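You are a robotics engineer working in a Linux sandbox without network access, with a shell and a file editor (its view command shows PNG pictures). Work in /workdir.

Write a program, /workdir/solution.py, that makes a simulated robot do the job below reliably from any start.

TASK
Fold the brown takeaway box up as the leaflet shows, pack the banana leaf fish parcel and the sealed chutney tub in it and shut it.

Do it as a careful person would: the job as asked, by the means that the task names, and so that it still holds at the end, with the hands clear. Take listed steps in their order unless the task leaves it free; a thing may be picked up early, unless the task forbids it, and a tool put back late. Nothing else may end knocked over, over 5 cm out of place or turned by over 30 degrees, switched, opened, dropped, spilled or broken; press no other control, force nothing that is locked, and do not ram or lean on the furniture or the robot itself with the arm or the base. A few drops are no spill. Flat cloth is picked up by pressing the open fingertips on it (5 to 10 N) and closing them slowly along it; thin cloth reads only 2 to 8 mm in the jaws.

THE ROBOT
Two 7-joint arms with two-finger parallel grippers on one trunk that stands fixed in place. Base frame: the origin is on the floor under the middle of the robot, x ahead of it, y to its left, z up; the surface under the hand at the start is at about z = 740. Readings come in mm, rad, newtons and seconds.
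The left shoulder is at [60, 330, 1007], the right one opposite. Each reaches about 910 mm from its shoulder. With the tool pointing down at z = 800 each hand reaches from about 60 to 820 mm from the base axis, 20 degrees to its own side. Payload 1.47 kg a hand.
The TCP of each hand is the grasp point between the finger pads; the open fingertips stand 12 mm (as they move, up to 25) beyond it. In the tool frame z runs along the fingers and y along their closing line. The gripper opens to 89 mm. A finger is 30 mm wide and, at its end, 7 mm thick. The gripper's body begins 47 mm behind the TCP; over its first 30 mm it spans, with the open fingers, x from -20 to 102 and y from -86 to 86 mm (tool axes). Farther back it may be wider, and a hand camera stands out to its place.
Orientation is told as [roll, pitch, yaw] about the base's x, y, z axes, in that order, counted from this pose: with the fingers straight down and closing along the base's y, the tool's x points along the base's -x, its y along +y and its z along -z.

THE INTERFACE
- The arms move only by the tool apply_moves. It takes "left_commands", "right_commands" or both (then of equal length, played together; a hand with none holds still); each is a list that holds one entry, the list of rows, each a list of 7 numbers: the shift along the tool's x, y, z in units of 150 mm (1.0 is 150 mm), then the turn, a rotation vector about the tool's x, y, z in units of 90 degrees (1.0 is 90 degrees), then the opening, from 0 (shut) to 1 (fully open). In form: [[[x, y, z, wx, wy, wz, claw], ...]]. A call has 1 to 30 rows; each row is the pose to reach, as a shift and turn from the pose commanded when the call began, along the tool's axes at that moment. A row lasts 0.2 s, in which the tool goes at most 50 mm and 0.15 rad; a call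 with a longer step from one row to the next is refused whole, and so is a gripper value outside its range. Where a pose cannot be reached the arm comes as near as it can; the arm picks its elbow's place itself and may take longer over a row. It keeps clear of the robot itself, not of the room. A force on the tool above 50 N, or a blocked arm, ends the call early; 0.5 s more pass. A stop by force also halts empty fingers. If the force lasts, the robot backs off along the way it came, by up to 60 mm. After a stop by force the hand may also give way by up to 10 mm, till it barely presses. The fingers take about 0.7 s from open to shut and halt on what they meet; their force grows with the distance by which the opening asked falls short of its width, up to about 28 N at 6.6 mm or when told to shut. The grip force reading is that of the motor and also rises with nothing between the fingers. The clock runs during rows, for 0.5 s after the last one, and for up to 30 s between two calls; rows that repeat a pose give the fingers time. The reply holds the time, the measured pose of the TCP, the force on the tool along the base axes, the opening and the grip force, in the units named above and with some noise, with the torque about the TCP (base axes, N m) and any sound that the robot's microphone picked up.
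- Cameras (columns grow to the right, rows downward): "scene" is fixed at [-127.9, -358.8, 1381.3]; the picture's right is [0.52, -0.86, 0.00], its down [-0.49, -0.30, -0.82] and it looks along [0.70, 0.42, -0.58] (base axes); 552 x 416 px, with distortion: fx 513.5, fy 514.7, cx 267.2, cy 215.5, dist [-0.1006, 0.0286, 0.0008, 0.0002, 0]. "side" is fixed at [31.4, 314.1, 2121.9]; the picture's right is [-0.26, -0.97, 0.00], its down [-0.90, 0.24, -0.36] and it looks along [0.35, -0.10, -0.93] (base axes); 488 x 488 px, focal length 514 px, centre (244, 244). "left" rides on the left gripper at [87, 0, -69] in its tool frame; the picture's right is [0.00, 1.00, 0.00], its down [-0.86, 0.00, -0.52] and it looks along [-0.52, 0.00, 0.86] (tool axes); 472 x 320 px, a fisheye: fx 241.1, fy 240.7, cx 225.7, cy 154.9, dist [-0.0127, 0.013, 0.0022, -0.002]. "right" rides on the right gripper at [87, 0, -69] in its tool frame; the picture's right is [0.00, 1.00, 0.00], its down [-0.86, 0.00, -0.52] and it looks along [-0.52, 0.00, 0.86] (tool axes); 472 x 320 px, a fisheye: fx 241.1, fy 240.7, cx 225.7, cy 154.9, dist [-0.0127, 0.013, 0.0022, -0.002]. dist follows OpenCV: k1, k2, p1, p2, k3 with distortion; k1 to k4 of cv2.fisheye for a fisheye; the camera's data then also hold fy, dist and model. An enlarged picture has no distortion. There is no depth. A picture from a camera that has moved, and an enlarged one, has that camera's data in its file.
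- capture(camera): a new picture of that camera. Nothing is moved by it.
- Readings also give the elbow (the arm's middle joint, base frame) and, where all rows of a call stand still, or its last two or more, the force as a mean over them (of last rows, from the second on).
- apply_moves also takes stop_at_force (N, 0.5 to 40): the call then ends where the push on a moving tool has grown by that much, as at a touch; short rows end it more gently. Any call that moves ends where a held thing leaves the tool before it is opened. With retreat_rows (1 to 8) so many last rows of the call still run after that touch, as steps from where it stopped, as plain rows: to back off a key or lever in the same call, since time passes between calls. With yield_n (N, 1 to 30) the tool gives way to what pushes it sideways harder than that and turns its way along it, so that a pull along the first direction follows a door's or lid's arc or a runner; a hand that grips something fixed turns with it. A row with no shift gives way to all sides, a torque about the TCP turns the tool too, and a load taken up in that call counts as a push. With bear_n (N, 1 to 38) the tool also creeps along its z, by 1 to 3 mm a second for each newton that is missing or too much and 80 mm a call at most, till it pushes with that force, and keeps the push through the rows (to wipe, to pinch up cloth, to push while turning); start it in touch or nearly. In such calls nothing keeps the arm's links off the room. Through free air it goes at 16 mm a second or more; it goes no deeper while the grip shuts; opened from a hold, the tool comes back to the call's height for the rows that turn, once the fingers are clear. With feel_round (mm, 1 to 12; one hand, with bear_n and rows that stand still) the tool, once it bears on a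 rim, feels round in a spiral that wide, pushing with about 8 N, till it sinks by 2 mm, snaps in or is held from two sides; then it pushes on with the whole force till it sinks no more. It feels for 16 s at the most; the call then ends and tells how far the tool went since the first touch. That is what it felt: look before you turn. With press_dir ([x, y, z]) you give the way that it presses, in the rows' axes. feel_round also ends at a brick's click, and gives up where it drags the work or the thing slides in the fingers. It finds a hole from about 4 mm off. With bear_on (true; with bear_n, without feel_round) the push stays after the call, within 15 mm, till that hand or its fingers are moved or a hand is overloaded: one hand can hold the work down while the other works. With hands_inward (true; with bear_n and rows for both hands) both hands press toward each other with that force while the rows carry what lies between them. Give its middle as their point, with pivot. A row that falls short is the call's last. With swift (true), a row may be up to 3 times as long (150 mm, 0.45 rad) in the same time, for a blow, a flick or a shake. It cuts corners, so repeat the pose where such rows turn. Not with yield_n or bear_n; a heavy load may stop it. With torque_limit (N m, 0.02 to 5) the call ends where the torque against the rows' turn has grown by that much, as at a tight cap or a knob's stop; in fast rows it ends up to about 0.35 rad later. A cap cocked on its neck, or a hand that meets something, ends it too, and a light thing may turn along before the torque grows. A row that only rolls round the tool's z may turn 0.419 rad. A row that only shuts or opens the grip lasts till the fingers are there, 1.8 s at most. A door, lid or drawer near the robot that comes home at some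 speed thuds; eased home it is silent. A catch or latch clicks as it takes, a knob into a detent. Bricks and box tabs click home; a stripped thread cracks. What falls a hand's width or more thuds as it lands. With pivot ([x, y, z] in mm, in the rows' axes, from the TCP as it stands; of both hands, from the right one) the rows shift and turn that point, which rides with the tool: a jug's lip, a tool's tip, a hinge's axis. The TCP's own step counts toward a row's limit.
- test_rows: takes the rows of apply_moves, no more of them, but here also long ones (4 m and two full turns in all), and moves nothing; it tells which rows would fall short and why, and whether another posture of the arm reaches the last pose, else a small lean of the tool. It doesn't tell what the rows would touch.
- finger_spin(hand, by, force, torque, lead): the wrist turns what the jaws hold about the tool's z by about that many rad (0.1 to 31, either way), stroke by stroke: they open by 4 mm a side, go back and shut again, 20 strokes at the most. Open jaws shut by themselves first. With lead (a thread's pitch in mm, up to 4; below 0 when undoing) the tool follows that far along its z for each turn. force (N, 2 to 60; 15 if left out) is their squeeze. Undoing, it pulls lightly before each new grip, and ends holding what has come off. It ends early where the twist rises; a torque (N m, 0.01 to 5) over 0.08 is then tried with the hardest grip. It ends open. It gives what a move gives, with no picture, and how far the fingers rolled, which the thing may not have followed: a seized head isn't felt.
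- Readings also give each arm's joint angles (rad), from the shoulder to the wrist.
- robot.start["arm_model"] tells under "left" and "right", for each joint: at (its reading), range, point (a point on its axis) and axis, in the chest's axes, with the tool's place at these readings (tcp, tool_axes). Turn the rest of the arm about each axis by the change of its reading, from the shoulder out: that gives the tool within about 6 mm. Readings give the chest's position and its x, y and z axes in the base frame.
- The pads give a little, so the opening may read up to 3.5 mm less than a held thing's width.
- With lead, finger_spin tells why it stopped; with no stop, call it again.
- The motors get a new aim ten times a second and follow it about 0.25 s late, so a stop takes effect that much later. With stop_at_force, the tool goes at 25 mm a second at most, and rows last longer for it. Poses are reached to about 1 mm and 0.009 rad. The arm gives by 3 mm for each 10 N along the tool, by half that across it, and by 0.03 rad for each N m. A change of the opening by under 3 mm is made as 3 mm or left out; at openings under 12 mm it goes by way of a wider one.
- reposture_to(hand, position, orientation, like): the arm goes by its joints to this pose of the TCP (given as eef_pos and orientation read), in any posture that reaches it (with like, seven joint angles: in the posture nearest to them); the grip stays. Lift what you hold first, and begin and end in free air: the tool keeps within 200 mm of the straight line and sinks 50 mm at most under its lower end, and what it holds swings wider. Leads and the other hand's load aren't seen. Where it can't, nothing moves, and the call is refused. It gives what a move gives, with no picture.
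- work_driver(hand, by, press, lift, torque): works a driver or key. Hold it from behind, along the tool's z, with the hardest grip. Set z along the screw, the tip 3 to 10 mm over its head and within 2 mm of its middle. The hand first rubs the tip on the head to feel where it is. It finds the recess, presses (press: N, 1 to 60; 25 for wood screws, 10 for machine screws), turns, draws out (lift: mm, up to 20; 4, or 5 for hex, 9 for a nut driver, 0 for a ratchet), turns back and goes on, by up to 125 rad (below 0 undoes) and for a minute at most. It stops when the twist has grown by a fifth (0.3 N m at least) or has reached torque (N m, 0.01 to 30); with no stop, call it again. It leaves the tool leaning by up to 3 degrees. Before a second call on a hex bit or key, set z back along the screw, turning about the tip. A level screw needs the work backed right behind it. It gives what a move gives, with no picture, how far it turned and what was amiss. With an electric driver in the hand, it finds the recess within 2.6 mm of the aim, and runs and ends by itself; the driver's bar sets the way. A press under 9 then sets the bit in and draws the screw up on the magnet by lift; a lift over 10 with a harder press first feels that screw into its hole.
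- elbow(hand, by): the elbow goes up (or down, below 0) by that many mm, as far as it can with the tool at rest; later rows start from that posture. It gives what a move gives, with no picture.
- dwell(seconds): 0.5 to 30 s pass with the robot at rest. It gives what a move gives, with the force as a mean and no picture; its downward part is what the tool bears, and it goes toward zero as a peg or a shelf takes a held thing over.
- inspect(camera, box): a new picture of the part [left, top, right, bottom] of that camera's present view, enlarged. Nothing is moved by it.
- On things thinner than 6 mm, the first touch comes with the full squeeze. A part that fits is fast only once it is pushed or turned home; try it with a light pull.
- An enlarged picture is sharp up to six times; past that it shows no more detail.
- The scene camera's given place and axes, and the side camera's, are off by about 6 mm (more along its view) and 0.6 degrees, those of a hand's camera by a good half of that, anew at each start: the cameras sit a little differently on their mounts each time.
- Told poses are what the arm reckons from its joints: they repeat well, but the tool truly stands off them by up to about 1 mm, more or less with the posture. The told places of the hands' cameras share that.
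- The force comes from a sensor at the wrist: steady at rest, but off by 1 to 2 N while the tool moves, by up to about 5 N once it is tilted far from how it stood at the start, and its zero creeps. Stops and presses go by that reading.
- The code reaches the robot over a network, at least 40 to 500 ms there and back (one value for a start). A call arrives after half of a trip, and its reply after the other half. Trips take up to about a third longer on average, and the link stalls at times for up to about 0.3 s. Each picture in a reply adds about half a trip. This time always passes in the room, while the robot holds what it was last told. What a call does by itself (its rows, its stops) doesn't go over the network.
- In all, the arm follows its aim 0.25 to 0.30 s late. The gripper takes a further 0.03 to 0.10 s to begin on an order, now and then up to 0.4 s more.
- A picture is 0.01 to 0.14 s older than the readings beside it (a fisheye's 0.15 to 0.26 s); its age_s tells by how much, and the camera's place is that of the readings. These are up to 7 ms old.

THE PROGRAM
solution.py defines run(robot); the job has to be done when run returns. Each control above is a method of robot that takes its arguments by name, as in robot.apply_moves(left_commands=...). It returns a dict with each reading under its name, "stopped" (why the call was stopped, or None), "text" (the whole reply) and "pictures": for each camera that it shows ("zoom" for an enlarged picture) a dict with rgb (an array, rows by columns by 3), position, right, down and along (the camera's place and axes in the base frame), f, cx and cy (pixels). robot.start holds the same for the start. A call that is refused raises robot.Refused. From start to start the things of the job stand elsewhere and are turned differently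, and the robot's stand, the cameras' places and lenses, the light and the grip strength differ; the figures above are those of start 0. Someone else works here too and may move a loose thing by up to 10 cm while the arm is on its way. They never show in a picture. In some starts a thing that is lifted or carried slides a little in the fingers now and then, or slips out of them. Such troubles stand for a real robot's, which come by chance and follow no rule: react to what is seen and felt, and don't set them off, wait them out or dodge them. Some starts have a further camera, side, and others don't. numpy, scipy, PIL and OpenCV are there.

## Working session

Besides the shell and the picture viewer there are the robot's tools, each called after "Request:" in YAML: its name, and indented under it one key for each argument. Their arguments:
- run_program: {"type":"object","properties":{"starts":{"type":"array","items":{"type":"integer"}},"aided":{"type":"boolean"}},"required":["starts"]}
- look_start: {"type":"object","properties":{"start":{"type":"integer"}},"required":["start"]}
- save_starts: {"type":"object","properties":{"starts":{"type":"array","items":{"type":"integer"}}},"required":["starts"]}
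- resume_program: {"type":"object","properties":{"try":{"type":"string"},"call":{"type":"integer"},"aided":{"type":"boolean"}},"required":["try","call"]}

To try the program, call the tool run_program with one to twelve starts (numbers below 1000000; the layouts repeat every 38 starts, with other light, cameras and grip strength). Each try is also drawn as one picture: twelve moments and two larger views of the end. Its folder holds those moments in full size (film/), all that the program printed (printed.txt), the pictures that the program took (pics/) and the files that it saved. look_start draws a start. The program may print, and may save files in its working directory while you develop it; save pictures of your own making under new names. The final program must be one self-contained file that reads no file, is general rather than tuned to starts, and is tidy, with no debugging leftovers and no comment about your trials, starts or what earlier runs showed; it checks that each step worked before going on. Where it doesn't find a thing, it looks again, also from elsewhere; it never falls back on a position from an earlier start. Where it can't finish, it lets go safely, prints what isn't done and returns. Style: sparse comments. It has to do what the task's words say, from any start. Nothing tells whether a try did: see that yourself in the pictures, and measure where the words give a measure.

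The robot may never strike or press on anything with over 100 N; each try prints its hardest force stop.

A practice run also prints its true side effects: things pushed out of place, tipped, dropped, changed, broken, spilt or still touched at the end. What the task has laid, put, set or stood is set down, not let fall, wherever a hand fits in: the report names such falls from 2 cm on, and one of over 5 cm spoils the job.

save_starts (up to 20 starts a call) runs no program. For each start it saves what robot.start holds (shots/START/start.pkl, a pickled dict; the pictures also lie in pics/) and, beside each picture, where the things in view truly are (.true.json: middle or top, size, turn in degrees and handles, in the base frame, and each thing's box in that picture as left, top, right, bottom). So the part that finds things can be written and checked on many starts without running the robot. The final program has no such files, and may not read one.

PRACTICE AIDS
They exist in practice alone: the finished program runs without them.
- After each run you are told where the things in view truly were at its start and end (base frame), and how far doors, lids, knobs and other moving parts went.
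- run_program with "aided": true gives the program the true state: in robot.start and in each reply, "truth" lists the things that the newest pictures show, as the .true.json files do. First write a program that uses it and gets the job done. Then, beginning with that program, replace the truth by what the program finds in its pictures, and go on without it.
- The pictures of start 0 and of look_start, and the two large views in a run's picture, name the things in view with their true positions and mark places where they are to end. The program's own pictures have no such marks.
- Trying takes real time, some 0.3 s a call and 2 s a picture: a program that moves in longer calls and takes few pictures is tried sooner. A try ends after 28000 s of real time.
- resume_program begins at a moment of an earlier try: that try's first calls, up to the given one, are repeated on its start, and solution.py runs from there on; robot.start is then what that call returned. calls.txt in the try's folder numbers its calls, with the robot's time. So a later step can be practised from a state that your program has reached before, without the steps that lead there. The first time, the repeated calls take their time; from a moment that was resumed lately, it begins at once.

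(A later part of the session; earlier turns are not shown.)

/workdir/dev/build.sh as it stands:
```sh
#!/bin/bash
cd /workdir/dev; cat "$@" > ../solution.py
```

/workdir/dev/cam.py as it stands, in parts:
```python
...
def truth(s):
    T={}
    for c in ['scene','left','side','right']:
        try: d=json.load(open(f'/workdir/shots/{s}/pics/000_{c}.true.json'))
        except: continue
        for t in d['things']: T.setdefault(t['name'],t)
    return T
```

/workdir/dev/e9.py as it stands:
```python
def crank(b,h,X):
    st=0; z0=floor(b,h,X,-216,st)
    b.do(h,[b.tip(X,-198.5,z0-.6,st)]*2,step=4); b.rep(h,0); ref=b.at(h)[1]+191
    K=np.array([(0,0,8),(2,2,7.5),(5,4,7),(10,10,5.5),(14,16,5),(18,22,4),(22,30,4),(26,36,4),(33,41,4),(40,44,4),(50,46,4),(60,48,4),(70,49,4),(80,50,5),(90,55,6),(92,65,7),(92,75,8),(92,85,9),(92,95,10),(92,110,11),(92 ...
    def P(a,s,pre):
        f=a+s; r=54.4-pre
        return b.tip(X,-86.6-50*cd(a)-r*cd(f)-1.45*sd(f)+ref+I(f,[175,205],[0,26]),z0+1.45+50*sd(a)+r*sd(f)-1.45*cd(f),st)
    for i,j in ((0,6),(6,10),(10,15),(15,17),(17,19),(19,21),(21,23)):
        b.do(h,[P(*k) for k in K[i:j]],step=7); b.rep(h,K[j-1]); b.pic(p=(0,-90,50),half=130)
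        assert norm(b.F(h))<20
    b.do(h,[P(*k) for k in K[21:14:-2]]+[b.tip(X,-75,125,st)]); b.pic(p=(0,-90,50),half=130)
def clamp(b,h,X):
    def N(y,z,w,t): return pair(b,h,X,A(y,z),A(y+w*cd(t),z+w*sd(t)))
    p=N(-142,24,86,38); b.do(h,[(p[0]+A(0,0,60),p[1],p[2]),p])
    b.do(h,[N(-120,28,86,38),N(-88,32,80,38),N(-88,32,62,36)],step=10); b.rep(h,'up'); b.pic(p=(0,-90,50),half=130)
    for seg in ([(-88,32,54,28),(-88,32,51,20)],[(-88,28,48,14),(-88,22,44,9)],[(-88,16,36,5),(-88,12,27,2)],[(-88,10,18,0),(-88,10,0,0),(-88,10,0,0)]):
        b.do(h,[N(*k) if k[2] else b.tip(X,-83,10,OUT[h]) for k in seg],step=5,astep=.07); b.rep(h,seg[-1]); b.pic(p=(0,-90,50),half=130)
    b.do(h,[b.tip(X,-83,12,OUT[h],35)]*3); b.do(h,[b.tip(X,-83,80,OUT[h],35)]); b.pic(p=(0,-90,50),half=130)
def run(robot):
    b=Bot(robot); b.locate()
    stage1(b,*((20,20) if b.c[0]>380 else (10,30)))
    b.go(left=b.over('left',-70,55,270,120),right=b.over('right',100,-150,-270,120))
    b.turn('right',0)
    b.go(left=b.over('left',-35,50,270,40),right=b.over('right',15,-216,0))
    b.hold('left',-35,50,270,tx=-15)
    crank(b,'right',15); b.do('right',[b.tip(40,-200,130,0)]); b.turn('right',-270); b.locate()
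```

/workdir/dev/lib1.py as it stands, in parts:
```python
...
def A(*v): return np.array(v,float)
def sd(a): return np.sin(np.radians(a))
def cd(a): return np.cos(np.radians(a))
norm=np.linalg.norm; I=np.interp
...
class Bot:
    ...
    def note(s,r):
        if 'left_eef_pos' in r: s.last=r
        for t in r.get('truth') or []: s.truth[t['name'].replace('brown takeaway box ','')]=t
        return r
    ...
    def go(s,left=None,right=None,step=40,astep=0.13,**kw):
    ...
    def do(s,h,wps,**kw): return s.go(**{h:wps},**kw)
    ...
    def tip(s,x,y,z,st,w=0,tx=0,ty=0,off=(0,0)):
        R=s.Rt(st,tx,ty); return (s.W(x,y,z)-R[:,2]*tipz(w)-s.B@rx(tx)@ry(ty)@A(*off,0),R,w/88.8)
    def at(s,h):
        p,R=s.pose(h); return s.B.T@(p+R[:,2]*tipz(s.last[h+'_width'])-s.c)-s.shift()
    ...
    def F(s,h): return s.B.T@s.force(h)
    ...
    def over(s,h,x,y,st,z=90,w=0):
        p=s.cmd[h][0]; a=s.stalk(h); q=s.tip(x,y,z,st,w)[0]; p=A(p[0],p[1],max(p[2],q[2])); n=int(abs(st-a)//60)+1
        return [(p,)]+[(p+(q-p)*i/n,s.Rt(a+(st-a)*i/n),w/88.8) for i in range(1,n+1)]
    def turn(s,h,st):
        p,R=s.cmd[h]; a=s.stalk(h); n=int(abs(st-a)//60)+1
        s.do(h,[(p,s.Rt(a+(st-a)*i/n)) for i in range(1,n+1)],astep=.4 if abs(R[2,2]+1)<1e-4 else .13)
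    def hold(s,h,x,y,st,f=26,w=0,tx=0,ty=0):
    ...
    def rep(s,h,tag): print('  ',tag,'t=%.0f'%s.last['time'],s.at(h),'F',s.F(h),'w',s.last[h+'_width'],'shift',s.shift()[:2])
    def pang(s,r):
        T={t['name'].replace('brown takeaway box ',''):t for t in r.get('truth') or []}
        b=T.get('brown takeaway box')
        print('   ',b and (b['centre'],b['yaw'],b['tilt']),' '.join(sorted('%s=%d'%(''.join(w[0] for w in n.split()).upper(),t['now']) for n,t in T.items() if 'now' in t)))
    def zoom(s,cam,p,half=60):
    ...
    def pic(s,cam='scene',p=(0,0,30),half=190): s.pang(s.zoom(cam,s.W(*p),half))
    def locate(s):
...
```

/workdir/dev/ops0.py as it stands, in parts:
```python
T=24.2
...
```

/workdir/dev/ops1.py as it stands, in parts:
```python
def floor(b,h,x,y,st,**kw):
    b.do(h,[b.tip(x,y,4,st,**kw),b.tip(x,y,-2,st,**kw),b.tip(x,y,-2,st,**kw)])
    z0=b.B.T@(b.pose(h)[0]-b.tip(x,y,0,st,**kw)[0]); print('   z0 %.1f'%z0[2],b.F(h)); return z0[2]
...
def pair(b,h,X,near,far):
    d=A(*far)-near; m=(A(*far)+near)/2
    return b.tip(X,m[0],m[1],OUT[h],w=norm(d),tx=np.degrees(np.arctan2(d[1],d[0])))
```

Request:
run_program:
  starts: [28,26]
  aided: true

```text
start 28: the program ran to its end; ended at 183 s after 78 calls; force stops 0; side effects: fish box is still touched; picture: runs/025_start28/film.png
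truly, at the start (base frame, mm): brown takeaway box middle [394.0, 131.0, 741.0], turned -92.0 degrees; banana leaf fish parcel middle [328.0, -192.0, 758.0], turned 137.0 degrees; brown takeaway box inside top [396.0, 131.0, 743.0], turned -92.0 degrees; sealed chutney tub middle [393.0, -122.0, 760.0], turned 137.0 degrees; small steel tray middle [352.0, -166.0, 746.0], turned 137.0 degrees; brown takeaway box back wall middle [506.0, 127.0, 741.0], turned to -0.0 degrees (shut 90.0, open 0.0); brown takeaway box right back ear middle [501.0, 4.0, 741.0], turned to 0.0 degrees (shut 90.0, open 0.0); brown takeaway box right side middle [390.0, 7.0, 741.0], turned to 0.0 degrees (shut 90.0, open 0.0); brown takeaway box left side middle [398.0, 255.0, 741.0], turned to 0.0 degrees (shut 90.0, open 0.0); brown takeaway box left back ear middle [509.0, 251.0, 741.0], turned to 0.0 degrees (shut 90.0, open 0.0); brown takeaway box front wall middle [282.0, 135.0, 741.0], turned to -0.0 degrees (shut 90.0, open 0.0); brown takeaway box left front ear middle [286.0, 259.0, 741.0], turned to -0.0 degrees (shut 90.0, open 0.0); brown takeaway box lid middle [612.0, 124.0, 741.0], turned to 0.0 degrees (shut 90.0, open 0.0); brown takeaway box wall top middle [254.0, 136.0, 741.0], turned to -0.0 degrees (shut 90.0, open 0.0); brown takeaway box right front ear middle [277.0, 11.0, 741.0], turned to -0.0 degrees (shut 90.0, open 0.0); brown takeaway box right lid wing middle [612.0, 10.0, 741.0], turned to 0.0 degrees (shut 90.0, open 0.0)
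truly, at the end (base frame, mm): brown takeaway box middle [428.0, 128.0, 741.0], turned -92.0 degrees; banana leaf fish parcel middle [328.0, -192.0, 758.0], turned 137.0 degrees; brown takeaway box inside top [430.0, 128.0, 743.0], turned -92.0 degrees; sealed chutney tub middle [393.0, -122.0, 760.0], turned 137.0 degrees; brown takeaway box left back ear middle [523.0, 206.0, 772.0], turned to 70.3 degrees (shut 90.0, open 0.0); brown takeaway box back wall middle [540.0, 125.0, 741.0], turned to 0.2 degrees (shut 90.0, open 0.0); brown takeaway box left side middle [431.0, 234.0, 766.0], turned to 75.0 degrees (shut 90.0, open 0.0); brown takeaway box right back ear middle [518.0, 46.0, 772.0], turned to 71.9 degrees (shut 90.0, open 0.0); brown takeaway box right side middle [425.0, 23.0, 766.0], turned to 75.8 degrees (shut 90.0, open 0.0); brown takeaway box left front ear middle [337.0, 210.0, 773.0], turned to 69.9 degrees (shut 90.0, open 0.0); brown takeaway box inner wall middle [261.0, 133.0, 744.0], turned to -1.4 degrees (shut 90.0, open 0.0); brown takeaway box wall top middle [288.0, 132.0, 744.0], turned to -1.5 degrees (shut 90.0, open 0.0); brown takeaway box lid middle [647.0, 122.0, 742.0], turned to -0.2 degrees (shut 90.0, open 0.0); brown takeaway box right front ear middle [333.0, 52.0, 773.0], turned to 69.8 degrees (shut 90.0, open 0.0); brown takeaway box front wall middle [317.0, 131.0, 743.0], turned to 2.7 degrees (shut 90.0, open 0.0); brown takeaway box left lid wing middle [653.0, 236.0, 742.0], turned to 0.0 degrees (shut 90.0, open 0.0)
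truly, parts that move: brown takeaway box back wall turns from 90 (shut) to 0 (open) degrees: -0 at the start, -0 to 0.2 on the way, 0.2 at the end; brown takeaway box right back ear turns from 90 (shut) to 0 (open) degrees: 0 at the start, -5.2 to 134.9 on the way, 71.9 at the end; brown takeaway box right side turns from 90 (shut) to 0 (open) degrees: 0 at the start, 0 to 137.1 on the way, 75.8 at the end; brown takeaway box left side turns from 90 (shut) to 0 (open) degrees: 0 at the start, 0 to 136.1 on the way, 75 at the end; brown takeaway box left back ear turns from 90 (shut) to 0 (open) degrees: 0 at the start, -3.2 to 137 on the way, 70.3 at the end; brown takeaway box front wall turns from 90 (shut) to 0 (open) degrees: -0 at the start, -0 to 15.9 on the way, 2.7 at the end; brown takeaway box left front ear turns from 90 (shut) to 0 (open) degrees: -0 at the start, -3.2 to 135.5 on the way, 69.9 at the end; brown takeaway box lid turns from 90 (shut) to 0 (open) degrees: 0 at the start, -0.2 to 0 on the way, -0.2 at the end
    ([428.0, 128.0, 741.0], -92.0, 0) BW=0 FW=0 IW=0 L=0 LBE=-1 LFE=-1 LS=81 RBE=0 RFE=0 RLW=0 RS=81 WT=0
   ear t=103 [-57.6 -61.9  14.9] F [ 0.4 -0.7  0. ] w 0.0 shift [1.2 0. ]
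   ear t=112 [-57.2  61.6  15. ] F [0.1 0.3 0. ] w 0.0 shift [1.1 0. ]
    ([428.0, 128.0, 741.0], -92.0, 0) BW=0 FW=0 IW=0 L=0 LBE=70 LFE=70 LLW=0 LS=75 RBE=0 RFE=0 RS=81 WT=0
hold left [-0.3  0. ] [ 0.2 -0.3 21.2]
   ear t=131 [57.4 62.1 14.5] F [-0.9  0.4  0.6] w 0.0 shift [0. 0.]
   ear t=140 [ 56.9 -61.4  14.6] F [-0.7 -0.2  0.1] w 0.0 shift [0. 0.]
    ([428.0, 128.0, 741.0], -92.0, 0) BW=0 FW=0 IW=0 L=0 LBE=70 LFE=69 LLW=0 LS=75 RBE=71 RFE=69 RS=75 WT=0
    ([428.0, 128.0, 741.0], -92.0, 0) BW=0 FW=0 IW=0 L=0 LBE=70 LFE=69 LLW=0 LS=75 RBE=71 RFE=69 RS=75 WT=0
hold left [0.1 0.6] [-1.3 -0.2 27.1]
   z0 -0.3 [0.3 0.4 2.9]
   0 t=159 [  14.7 -206.7   -0.1] F [  2.  -11.    4.5] w 0.0 shift [-0.   0.2]
   [18. 22.  4.] t=161 [  15.3 -193.8   47.1] F [ 1.  -6.3  1. ] w 0.0 shift [-0.   0.6]
    ([428.0, 128.0, 741.0], -92.0, 0) BW=0 FW=15 IW=10 L=0 LBE=70 LFE=69 LLW=0 LS=75 RBE=71 RFE=69 RS=75 WT=12
   [40. 44.  4.] t=164 [  14.7 -147.7   83.9] F [-0.2  0.2  0. ] w 0.0 shift [-0.   0.6]
    ([428.0, 128.0, 741.0], -92.0, 0) BW=0 FW=2 IW=-1 L=0 LBE=70 LFE=69 LLW=0 LS=75 RBE=71 RFE=69 RS=75 WT=-1
   [90. 55.  6.] t=168 [ 15.  -63.8  80.5] F [-0.3  0.1  0.6] w 0.0 shift [-0.1  0.6]
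    ([428.0, 128.0, 741.0], -92.0, 0) BW=0 FW=2 IW=-1 L=0 LBE=70 LFE=69 LLW=0 LS=75 RBE=71 RFE=69 RS=75 WT=-1
   [92. 75.  8.] t=170 [ 15.3 -55.8  63.1] F [-0.2  0.2  0.3] w 0.0 shift [-0.1  0.6]
    ([428.0, 128.0, 741.0], -92.0, 0) BW=0 FW=2 IW=-1 L=0 LBE=70 LFE=69 LLW=0 LS=75 RBE=71 RFE=69 RS=75 WT=-1
   [92. 95. 10.] t=172 [ 15.4 -45.8  47.8] F [-0.2  0.1  0.2] w 0.0 shift [-0.1  0.6]
    ([428.0, 128.0, 741.0], -92.0, 0) BW=0 FW=2 IW=-1 L=0 LBE=70 LFE=69 LLW=0 LS=75 RBE=71 RFE=69 RS=75 WT=-1
   [ 92. 125.  11.] t=174 [ 15.2 -39.3  26.5] F [-0.4  0.2  0. ] w 0.0 shift [-0.1  0.6]
    ([428.0, 128.0, 741.0], -92.0, 0) BW=0 FW=2 IW=-1 L=0 LBE=70 LFE=69 LLW=0 LS=75 RBE=71 RFE=69 RS=75 WT=-1
   [ 92. 150.  11.] t=175 [ 15.2 -53.6  14. ] F [-0.4  0.5  0.2] w 0.0 shift [-0.1  0.6]
    ([428.0, 128.0, 741.0], -92.0, 0) BW=0 FW=2 IW=-1 L=0 LBE=70 LFE=69 LLW=0 LS=75 RBE=71 RFE=69 RS=75 WT=-1
    ([428.0, 128.0, 741.0], -92.0, 0) BW=0 FW=2 IW=-1 L=0 LBE=70 LFE=69 LLW=0 LS=75 RBE=71 RFE=69 RS=75 WT=-1
    ([428.0, 128.0, 741.0], -92.0, 0) BW=0 FW=2 IW=-1 L=0 LBE=70 LFE=69 LLW=0 LS=75 RBE=71 RFE=69 RS=75 WT=-1

start 26: the program ran to its end; ended at 196 s after 78 calls; force stops 1, the hardest at 50 N; side effects: fish box is still touched; picture: runs/025_start26/film.png
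truly, at the start (base frame, mm): brown takeaway box middle [358.0, 113.0, 741.0], turned -91.0 degrees; banana leaf fish parcel middle [484.0, -251.0, 758.0], turned -147.0 degrees; brown takeaway box inside top [360.0, 113.0, 743.0], turned -91.0 degrees; sealed chutney tub middle [432.0, -171.0, 760.0], turned -147.0 degrees; yellow napkin middle [611.0, -510.0, 746.0], its own corners [[536.0, -508.0, 741.0], [434.0, -604.0, 742.0], [621.0, -448.0, 742.0], [805.0, -443.0, 749.0]], 54% lying open; small steel tray middle [465.0, -221.0, 746.0], turned -147.0 degrees; brown takeaway box back wall middle [470.0, 111.0, 741.0], turned to -0.0 degrees (shut 90.0, open 0.0); brown takeaway box right side middle [355.0, -11.0, 741.0], turned to 0.0 degrees (shut 90.0, open 0.0); brown takeaway box front wall middle [246.0, 116.0, 741.0], turned to -0.0 degrees (shut 90.0, open 0.0); brown takeaway box left side middle [361.0, 237.0, 741.0], turned to 0.0 degrees (shut 90.0, open 0.0); brown takeaway box right back ear middle [466.0, -13.0, 741.0], turned to 0.0 degrees (shut 90.0, open 0.0); brown takeaway box wall top middle [218.0, 116.0, 741.0], turned to -0.0 degrees (shut 90.0, open 0.0); brown takeaway box left back ear middle [472.0, 235.0, 741.0], turned to 0.0 degrees (shut 90.0, open 0.0); brown takeaway box right front ear middle [243.0, -8.0, 741.0], turned to -0.0 degrees (shut 90.0, open 0.0); brown takeaway box inner wall middle [190.0, 117.0, 741.0], turned to -0.0 degrees (shut 90.0, open 0.0); brown takeaway box left front ear middle [248.0, 240.0, 741.0], turned to -0.0 degrees (shut 90.0, open 0.0)
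truly, at the end (base frame, mm): brown takeaway box middle [415.0, 118.0, 741.0], turned -91.0 degrees; banana leaf fish parcel middle [484.0, -251.0, 758.0], turned -147.0 degrees; brown takeaway box inside top [417.0, 118.0, 743.0], turned -91.0 degrees; sealed chutney tub middle [432.0, -171.0, 760.0], turned -147.0 degrees; brown takeaway box left back ear middle [510.0, 196.0, 772.0], turned to 70.4 degrees (shut 90.0, open 0.0); brown takeaway box back wall middle [527.0, 115.0, 741.0], turned to 0.2 degrees (shut 90.0, open 0.0); brown takeaway box left side middle [418.0, 223.0, 766.0], turned to 75.1 degrees (shut 90.0, open 0.0); brown takeaway box left front ear middle [325.0, 199.0, 773.0], turned to 72.2 degrees (shut 90.0, open 0.0); brown takeaway box inner wall middle [247.0, 122.0, 743.0], turned to -0.9 degrees (shut 90.0, open 0.0); brown takeaway box lid middle [633.0, 113.0, 742.0], turned to -0.2 degrees (shut 90.0, open 0.0); brown takeaway box wall top middle [275.0, 121.0, 743.0], turned to -1.2 degrees (shut 90.0, open 0.0); brown takeaway box right back ear middle [524.0, -8.0, 742.0], turned to 0.2 degrees (shut 90.0, open 0.0); brown takeaway box right side middle [412.0, -6.0, 742.0], turned to 0.6 degrees (shut 90.0, open 0.0); brown takeaway box front wall middle [303.0, 120.0, 742.0], turned to 1.9 degrees (shut 90.0, open 0.0); brown takeaway box left lid wing middle [639.0, 227.0, 742.0], turned to 0.0 degrees (shut 90.0, open 0.0); brown takeaway box right front ear middle [300.0, -3.0, 742.0], turned to 0.0 degrees (shut 90.0, open 0.0)
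truly, parts that move: brown takeaway box back wall turns from 90 (shut) to 0 (open) degrees: -0 at the start, -0 to 0.2 on the way, 0.2 at the end; brown takeaway box right side turns from 90 (shut) to 0 (open) degrees: 0 at the start, 0 to 0.6 on the way, 0.6 at the end; brown takeaway box front wall turns from 90 (shut) to 0 (open) degrees: -0 at the start, -0 to 15.9 on the way, 1.9 at the end; brown takeaway box left side turns from 90 (shut) to 0 (open) degrees: 0 at the start, 0 to 135.9 on the way, 75.1 at the end; brown takeaway box right back ear turns from 90 (shut) to 0 (open) degrees: 0 at the start, 0 to 0.2 on the way, 0.2 at the end; brown takeaway box wall top turns from 90 (shut) to 0 (open) degrees: -0 at the start, -1.3 to 12 on the way, -1.2 at the end; brown takeaway box left back ear turns from 90 (shut) to 0 (open) degrees: 0 at the start, -2.9 to 135.8 on the way, 70.4 at the end; brown takeaway box right front ear turns from 90 (shut) to 0 (open) degrees: -0 at the start, -0 to -0 on the way, 0 at the end
=0 LS=135 RBE=0 RFE=0 RS=0 WT=0
    ([414.0, 118.0, 741.0], -92.0, 0) BW=0 FW=0 IW=0 L=0 LBE=-1 LFE=-1 LS=80 RBE=0 RFE=0 RLW=0 RS=0 WT=0
   ear t=106 [-58.1 -60.1  14. ] F [ 0.4 -0.1  0.5] w 0.0 shift [ 1.5 -0.1]
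   ear t=116 [-58.3  62.3  13.8] F [-0.2  0.7  0.5] w 0.0 shift [ 1.4 -0.1]
    ([414.0, 118.0, 741.0], -92.0, 0) BW=0 FW=0 IW=0 L=0 LBE=70 LFE=72 LLW=0 LS=75 RBE=0 RFE=0 RS=0 WT=0
hold left [-0.5 -0.2] [-2.1 -2.6 22.1]
   ear t=134 [58.  60.7 13.3] F [ 0.2  0.2 -0.3] w 0.0 shift [0. 0.]
   ear t=145 [ 57.3 -61.4  14.2] F [ 0.  -0.1 -0.4] w 0.0 shift [0. 0.]
    ([414.0, 118.0, 741.0], -92.0, 0) BW=0 FW=0 IW=0 L=0 LBE=70 LFE=72 LLW=0 LS=75 RBE=0 RFE=0 RS=0 WT=0
    ([414.0, 118.0, 741.0], -92.0, 0) BW=0 FW=0 IW=0 L=0 LBE=70 LFE=72 LLW=0 LS=75 RBE=0 RFE=0 RS=0 WT=0
hold left [-0.4  0.5] [-0.  -2.7 25. ]
   z0 0.4 [ 2.7 -0.3  5.1]
   0 t=167 [  16.7 -205.9    0.6] F [  1.4 -10.3   3.6] w 0.0 shift [-0.1  0.6]
   [18. 22.  4.] t=169 [  17.4 -193.2   47.8] F [ 1.2 -5.2  0.1] w 0.0 shift [-0.1  1.2]
    ([415.0, 118.0, 741.0], -91.0, 0) BW=0 FW=15 IW=10 L=0 LBE=70 LFE=72 LLW=0 LS=75 RBE=0 RFE=0 RS=0 WT=12
   [40. 44.  4.] t=173 [  15.9 -148.1   83.8] F [ 0.1 -0.2 -0.3] w 0.0 shift [-0.1  1.2]
    ([415.0, 118.0, 741.0], -91.0, 0) BW=0 FW=1 IW=0 L=0 LBE=70 LFE=72 LLW=0 LS=75 RBE=0 RFE=0 RS=0 WT=-1
   [90. 55.  6.] t=178 [ 15.3 -63.8  81.1] F [-0.1 -0.  -0.2] w 0.0 shift [-0.1  1.1]
    ([415.0, 118.0, 741.0], -91.0, 0) BW=0 FW=1 IW=0 L=0 LBE=70 LFE=72 LLW=0 LS=75 RBE=0 RFE=0 RS=0 WT=-1
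   [92. 75.  8.] t=180 [ 15.3 -56.3  63.2] F [ 0.  -0.1 -0.3] w 0.0 shift [-0.1  1.1]
    ([415.0, 118.0, 741.0], -91.0, 0) BW=0 FW=1 IW=0 L=0 LBE=70 LFE=72 LLW=0 LS=75 RBE=0 RFE=0 RS=0 WT=-1
   [92. 95. 10.] t=182 [ 15.6 -46.5  47.3] F [ 0.2  0.  -0.1] w 0.0 shift [-0.1  1.1]
    ([415.0, 118.0, 741.0], -91.0, 0) BW=0 FW=1 IW=0 L=0 LBE=70 LFE=72 LLW=0 LS=75 RBE=0 RFE=0 RS=0 WT=-1
   [ 92. 125.  11.] t=184 [ 15.6 -39.8  26.3] F [ 0.3  0.  -0.4] w 0.0 shift [-0.1  1.1]
    ([415.0, 118.0, 741.0], -91.0, 0) BW=0 FW=1 IW=0 L=0 LBE=70 LFE=72 LLW=0 LS=75 RBE=0 RFE=0 RS=0 WT=-1
   [ 92. 150.  11.] t=186 [ 15.7 -53.7  13.8] F [ 0.1 -0.2 -0.2] w 0.0 shift [-0.1  1.1]
    ([415.0, 118.0, 741.0], -91.0, 0) BW=0 FW=1 IW=0 L=0 LBE=70 LFE=72 LLW=0 LS=75 RBE=0 RFE=0 RS=0 WT=-1
    ([415.0, 118.0, 741.0], -91.0, 0) BW=0 FW=1 IW=0 L=0 LBE=70 LFE=72 LLW=0 LS=75 RBE=0 RFE=0 RS=0 WT=-1
    ([415.0, 118.0, 741.0], -91.0, 0) BW=0 FW=1 IW=0 L=0 LBE=70 LFE=72 LLW=0 LS=75 RBE=0 RFE=0 RS=0 WT=-1
```

```bash
cd /workdir
head -5 runs/025_start26/printed.txt | cut -c1-250; grep -n capture runs/025_start28/calls.txt | tr '\n' ' '
python3 - <<'E'
s=open('dev/e9.py').read()
a=s.index('def crank'); c=s.index('def clamp')
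s='''def crank(b,h,X):
    st=0; z0=floor(b,h,X,-216,st)
    b.do(h,[b.tip(X,-198.5,z0-.6,st)]*2,step=4); b.rep(h,0); ref=b.at(h)[1]+191
    def P(th,c,dz=0): return b.tip(X,-86.6-(104.4-c)*cd(th)-1.45*sd(th)+ref,z0+max(3*(dz>0),(104.4-c)*sd(th)-dz),st)
    b.do(h,[P(t,I(t,[0,15,30],[8,5.5,4.5])) for t in (1,2.5,4,6,9,12,15,18,21,24,27,30)]); b.note(b.r.dwell(seconds=4)); b.rep(h,30); b.pic(p=(0,-90,50),half=130)
    b.do(h,[P(t,3) for t in (24,18,12)]+[b.tip(X,-216,16,st),b.tip(X,-216,z0+3,st)]); b.pic(p=(0,-90,50),half=130)
    b.do(h,[P(t,I(t,[8,20,33,48,70],[3,6,11,14,15]),10) for t in (7,7,10,13,16,20,24,28,33,38,43,48,55,62,70)],step=8); b.rep(h,70); b.pic(p=(0,-90,50),half=130)
    def Q(a,s,r=46):
        f=a+s
        return b.tip(X,-86.6-50*cd(a)-r*cd(f)-1.45*sd(f)+ref+I(f,[175,205],[0,24]),z0+1.45+50*sd(a)+r*sd(f)-1.45*cd(f),st)
    for seg in ([(58,50),(72,48),(85,48)],[(84,62),(80,78)],[(77,92),(76,104)],[(76,116),(78,126)],[(80,135),(82,142)]):
        b.do(h,[Q(*k) for k in seg],step=7); b.rep(h,seg[-1]); b.pic(p=(0,-90,50),half=130)
        assert norm(b.F(h))<22
    b.note(b.r.dwell(seconds=6))
    b.do(h,[Q(76,116),Q(74,90),Q(65,70),b.tip(X,-95,125,st)]); b.pic(p=(0,-90,50),half=130)
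def clamp(b,h,X):
    def N(y,z,w,t): return pair(b,h,X,A(y,z),A(y+w*cd(t),z+w*sd(t)))
    p=N(-145,24,86,42); b.do(h,[(p[0]+A(0,0,60),p[1],p[2]),p])
    b.do(h,[N(-120,28,86,42),N(-95,32,80,42),N(-95,32,64,42)],step=10); b.rep(h,'up'); b.pic(p=(0,-90,50),half=130)
    for seg in ([(-95,32,57,32),(-95,32,53,22)],[(-93,28,50,14),(-91,22,46,9)],[(-89,16,37,5),(-88,12,27,2)],[(-88,10,18,0),(-88,10,0,0),(-88,10,0,0)]):
        b.do(h,[N(*k) if k[2] else b.tip(X,-83,10,OUT[h]) for k in seg],step=5,astep=.07); b.rep(h,seg[-1]); b.pic(p=(0,-90,50),half=130)
        assert norm(b.F(h))<25
    b.do(h,[b.tip(X,-83,12,OUT[h],35)]*3); b.do(h,[b.tip(X,-83,80,OUT[h],35)]); b.pic(p=(0,-90,50),half=130)
def run(robot):
    b=Bot(robot); b.locate()
    b.go(left=b.over('left',-70,55,270,120),right=b.over('right',100,-150,-270,120))
    b.turn('right',0)
    b.go(left=b.over('left',-35,50,270,40),right=b.over('right',15,-216,0))
    b.hold('left',-35,50,270,tx=-15)
    crank(b,'right',15); b.do('right',[b.tip(40,-200,130,0)]); b.turn('right',-270); b.locate()
    assert b.truth['front wall']['now']>30
    clamp(b,'right',30)
'''
open('dev/e9.py','w').write(s)
s=open('dev/lib1.py').read()
s=s.replace("""' '.join(sorted('%s=%d'%(''.join(w[0] for w in n.split()).upper(),t['now']) for n,t in T.items() if 'now' in t)))""","""' '.join(sorted('%s=%d'%(''.join(w[0] for w in n.split()).upper(),t['now']) for n,t in T.items() if abs(t.get('now',0))>=1)))""")
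s=s.replace("b and (b['centre'],b['yaw'],b['tilt'])","b and '%d,%d,%d y%d t%d'%(*b['centre'],b['yaw'],b['tilt'])")
open('dev/lib1.py','w').write(s)
E
dev/build.sh lib1.py ops1.py e9.py
```

```text
    ([358.0, 113.0, 741.0], -91.0, 0) BW=0 FW=0 IW=0 LBE=0 LFE=0 LS=0 RBE=0 RFE=0 RS=0 WT=0
drag [91.9 -0.6  0. ] [ 0.2 -4.1  9.4]
  resync left [ 2.7  0.  -1.6]
    ([413.0, 112.0, 742.0], -91.0, 0) BW=0 FW=0 IW=0 L=0 LBE=0 LFE=0 LLW=0 LS=0 RBE=0 RFE=0 RS=0 WT=0
hold left [-1.1  0.4] [-1.6 -2.5 26.4]
1:1 0.1 s capture 7:7 19.5 s capture 19:19 58.3 s capture 38:38 116.2 s capture 51:51 144.0 s capture 78:78 183.2 s capture 
```

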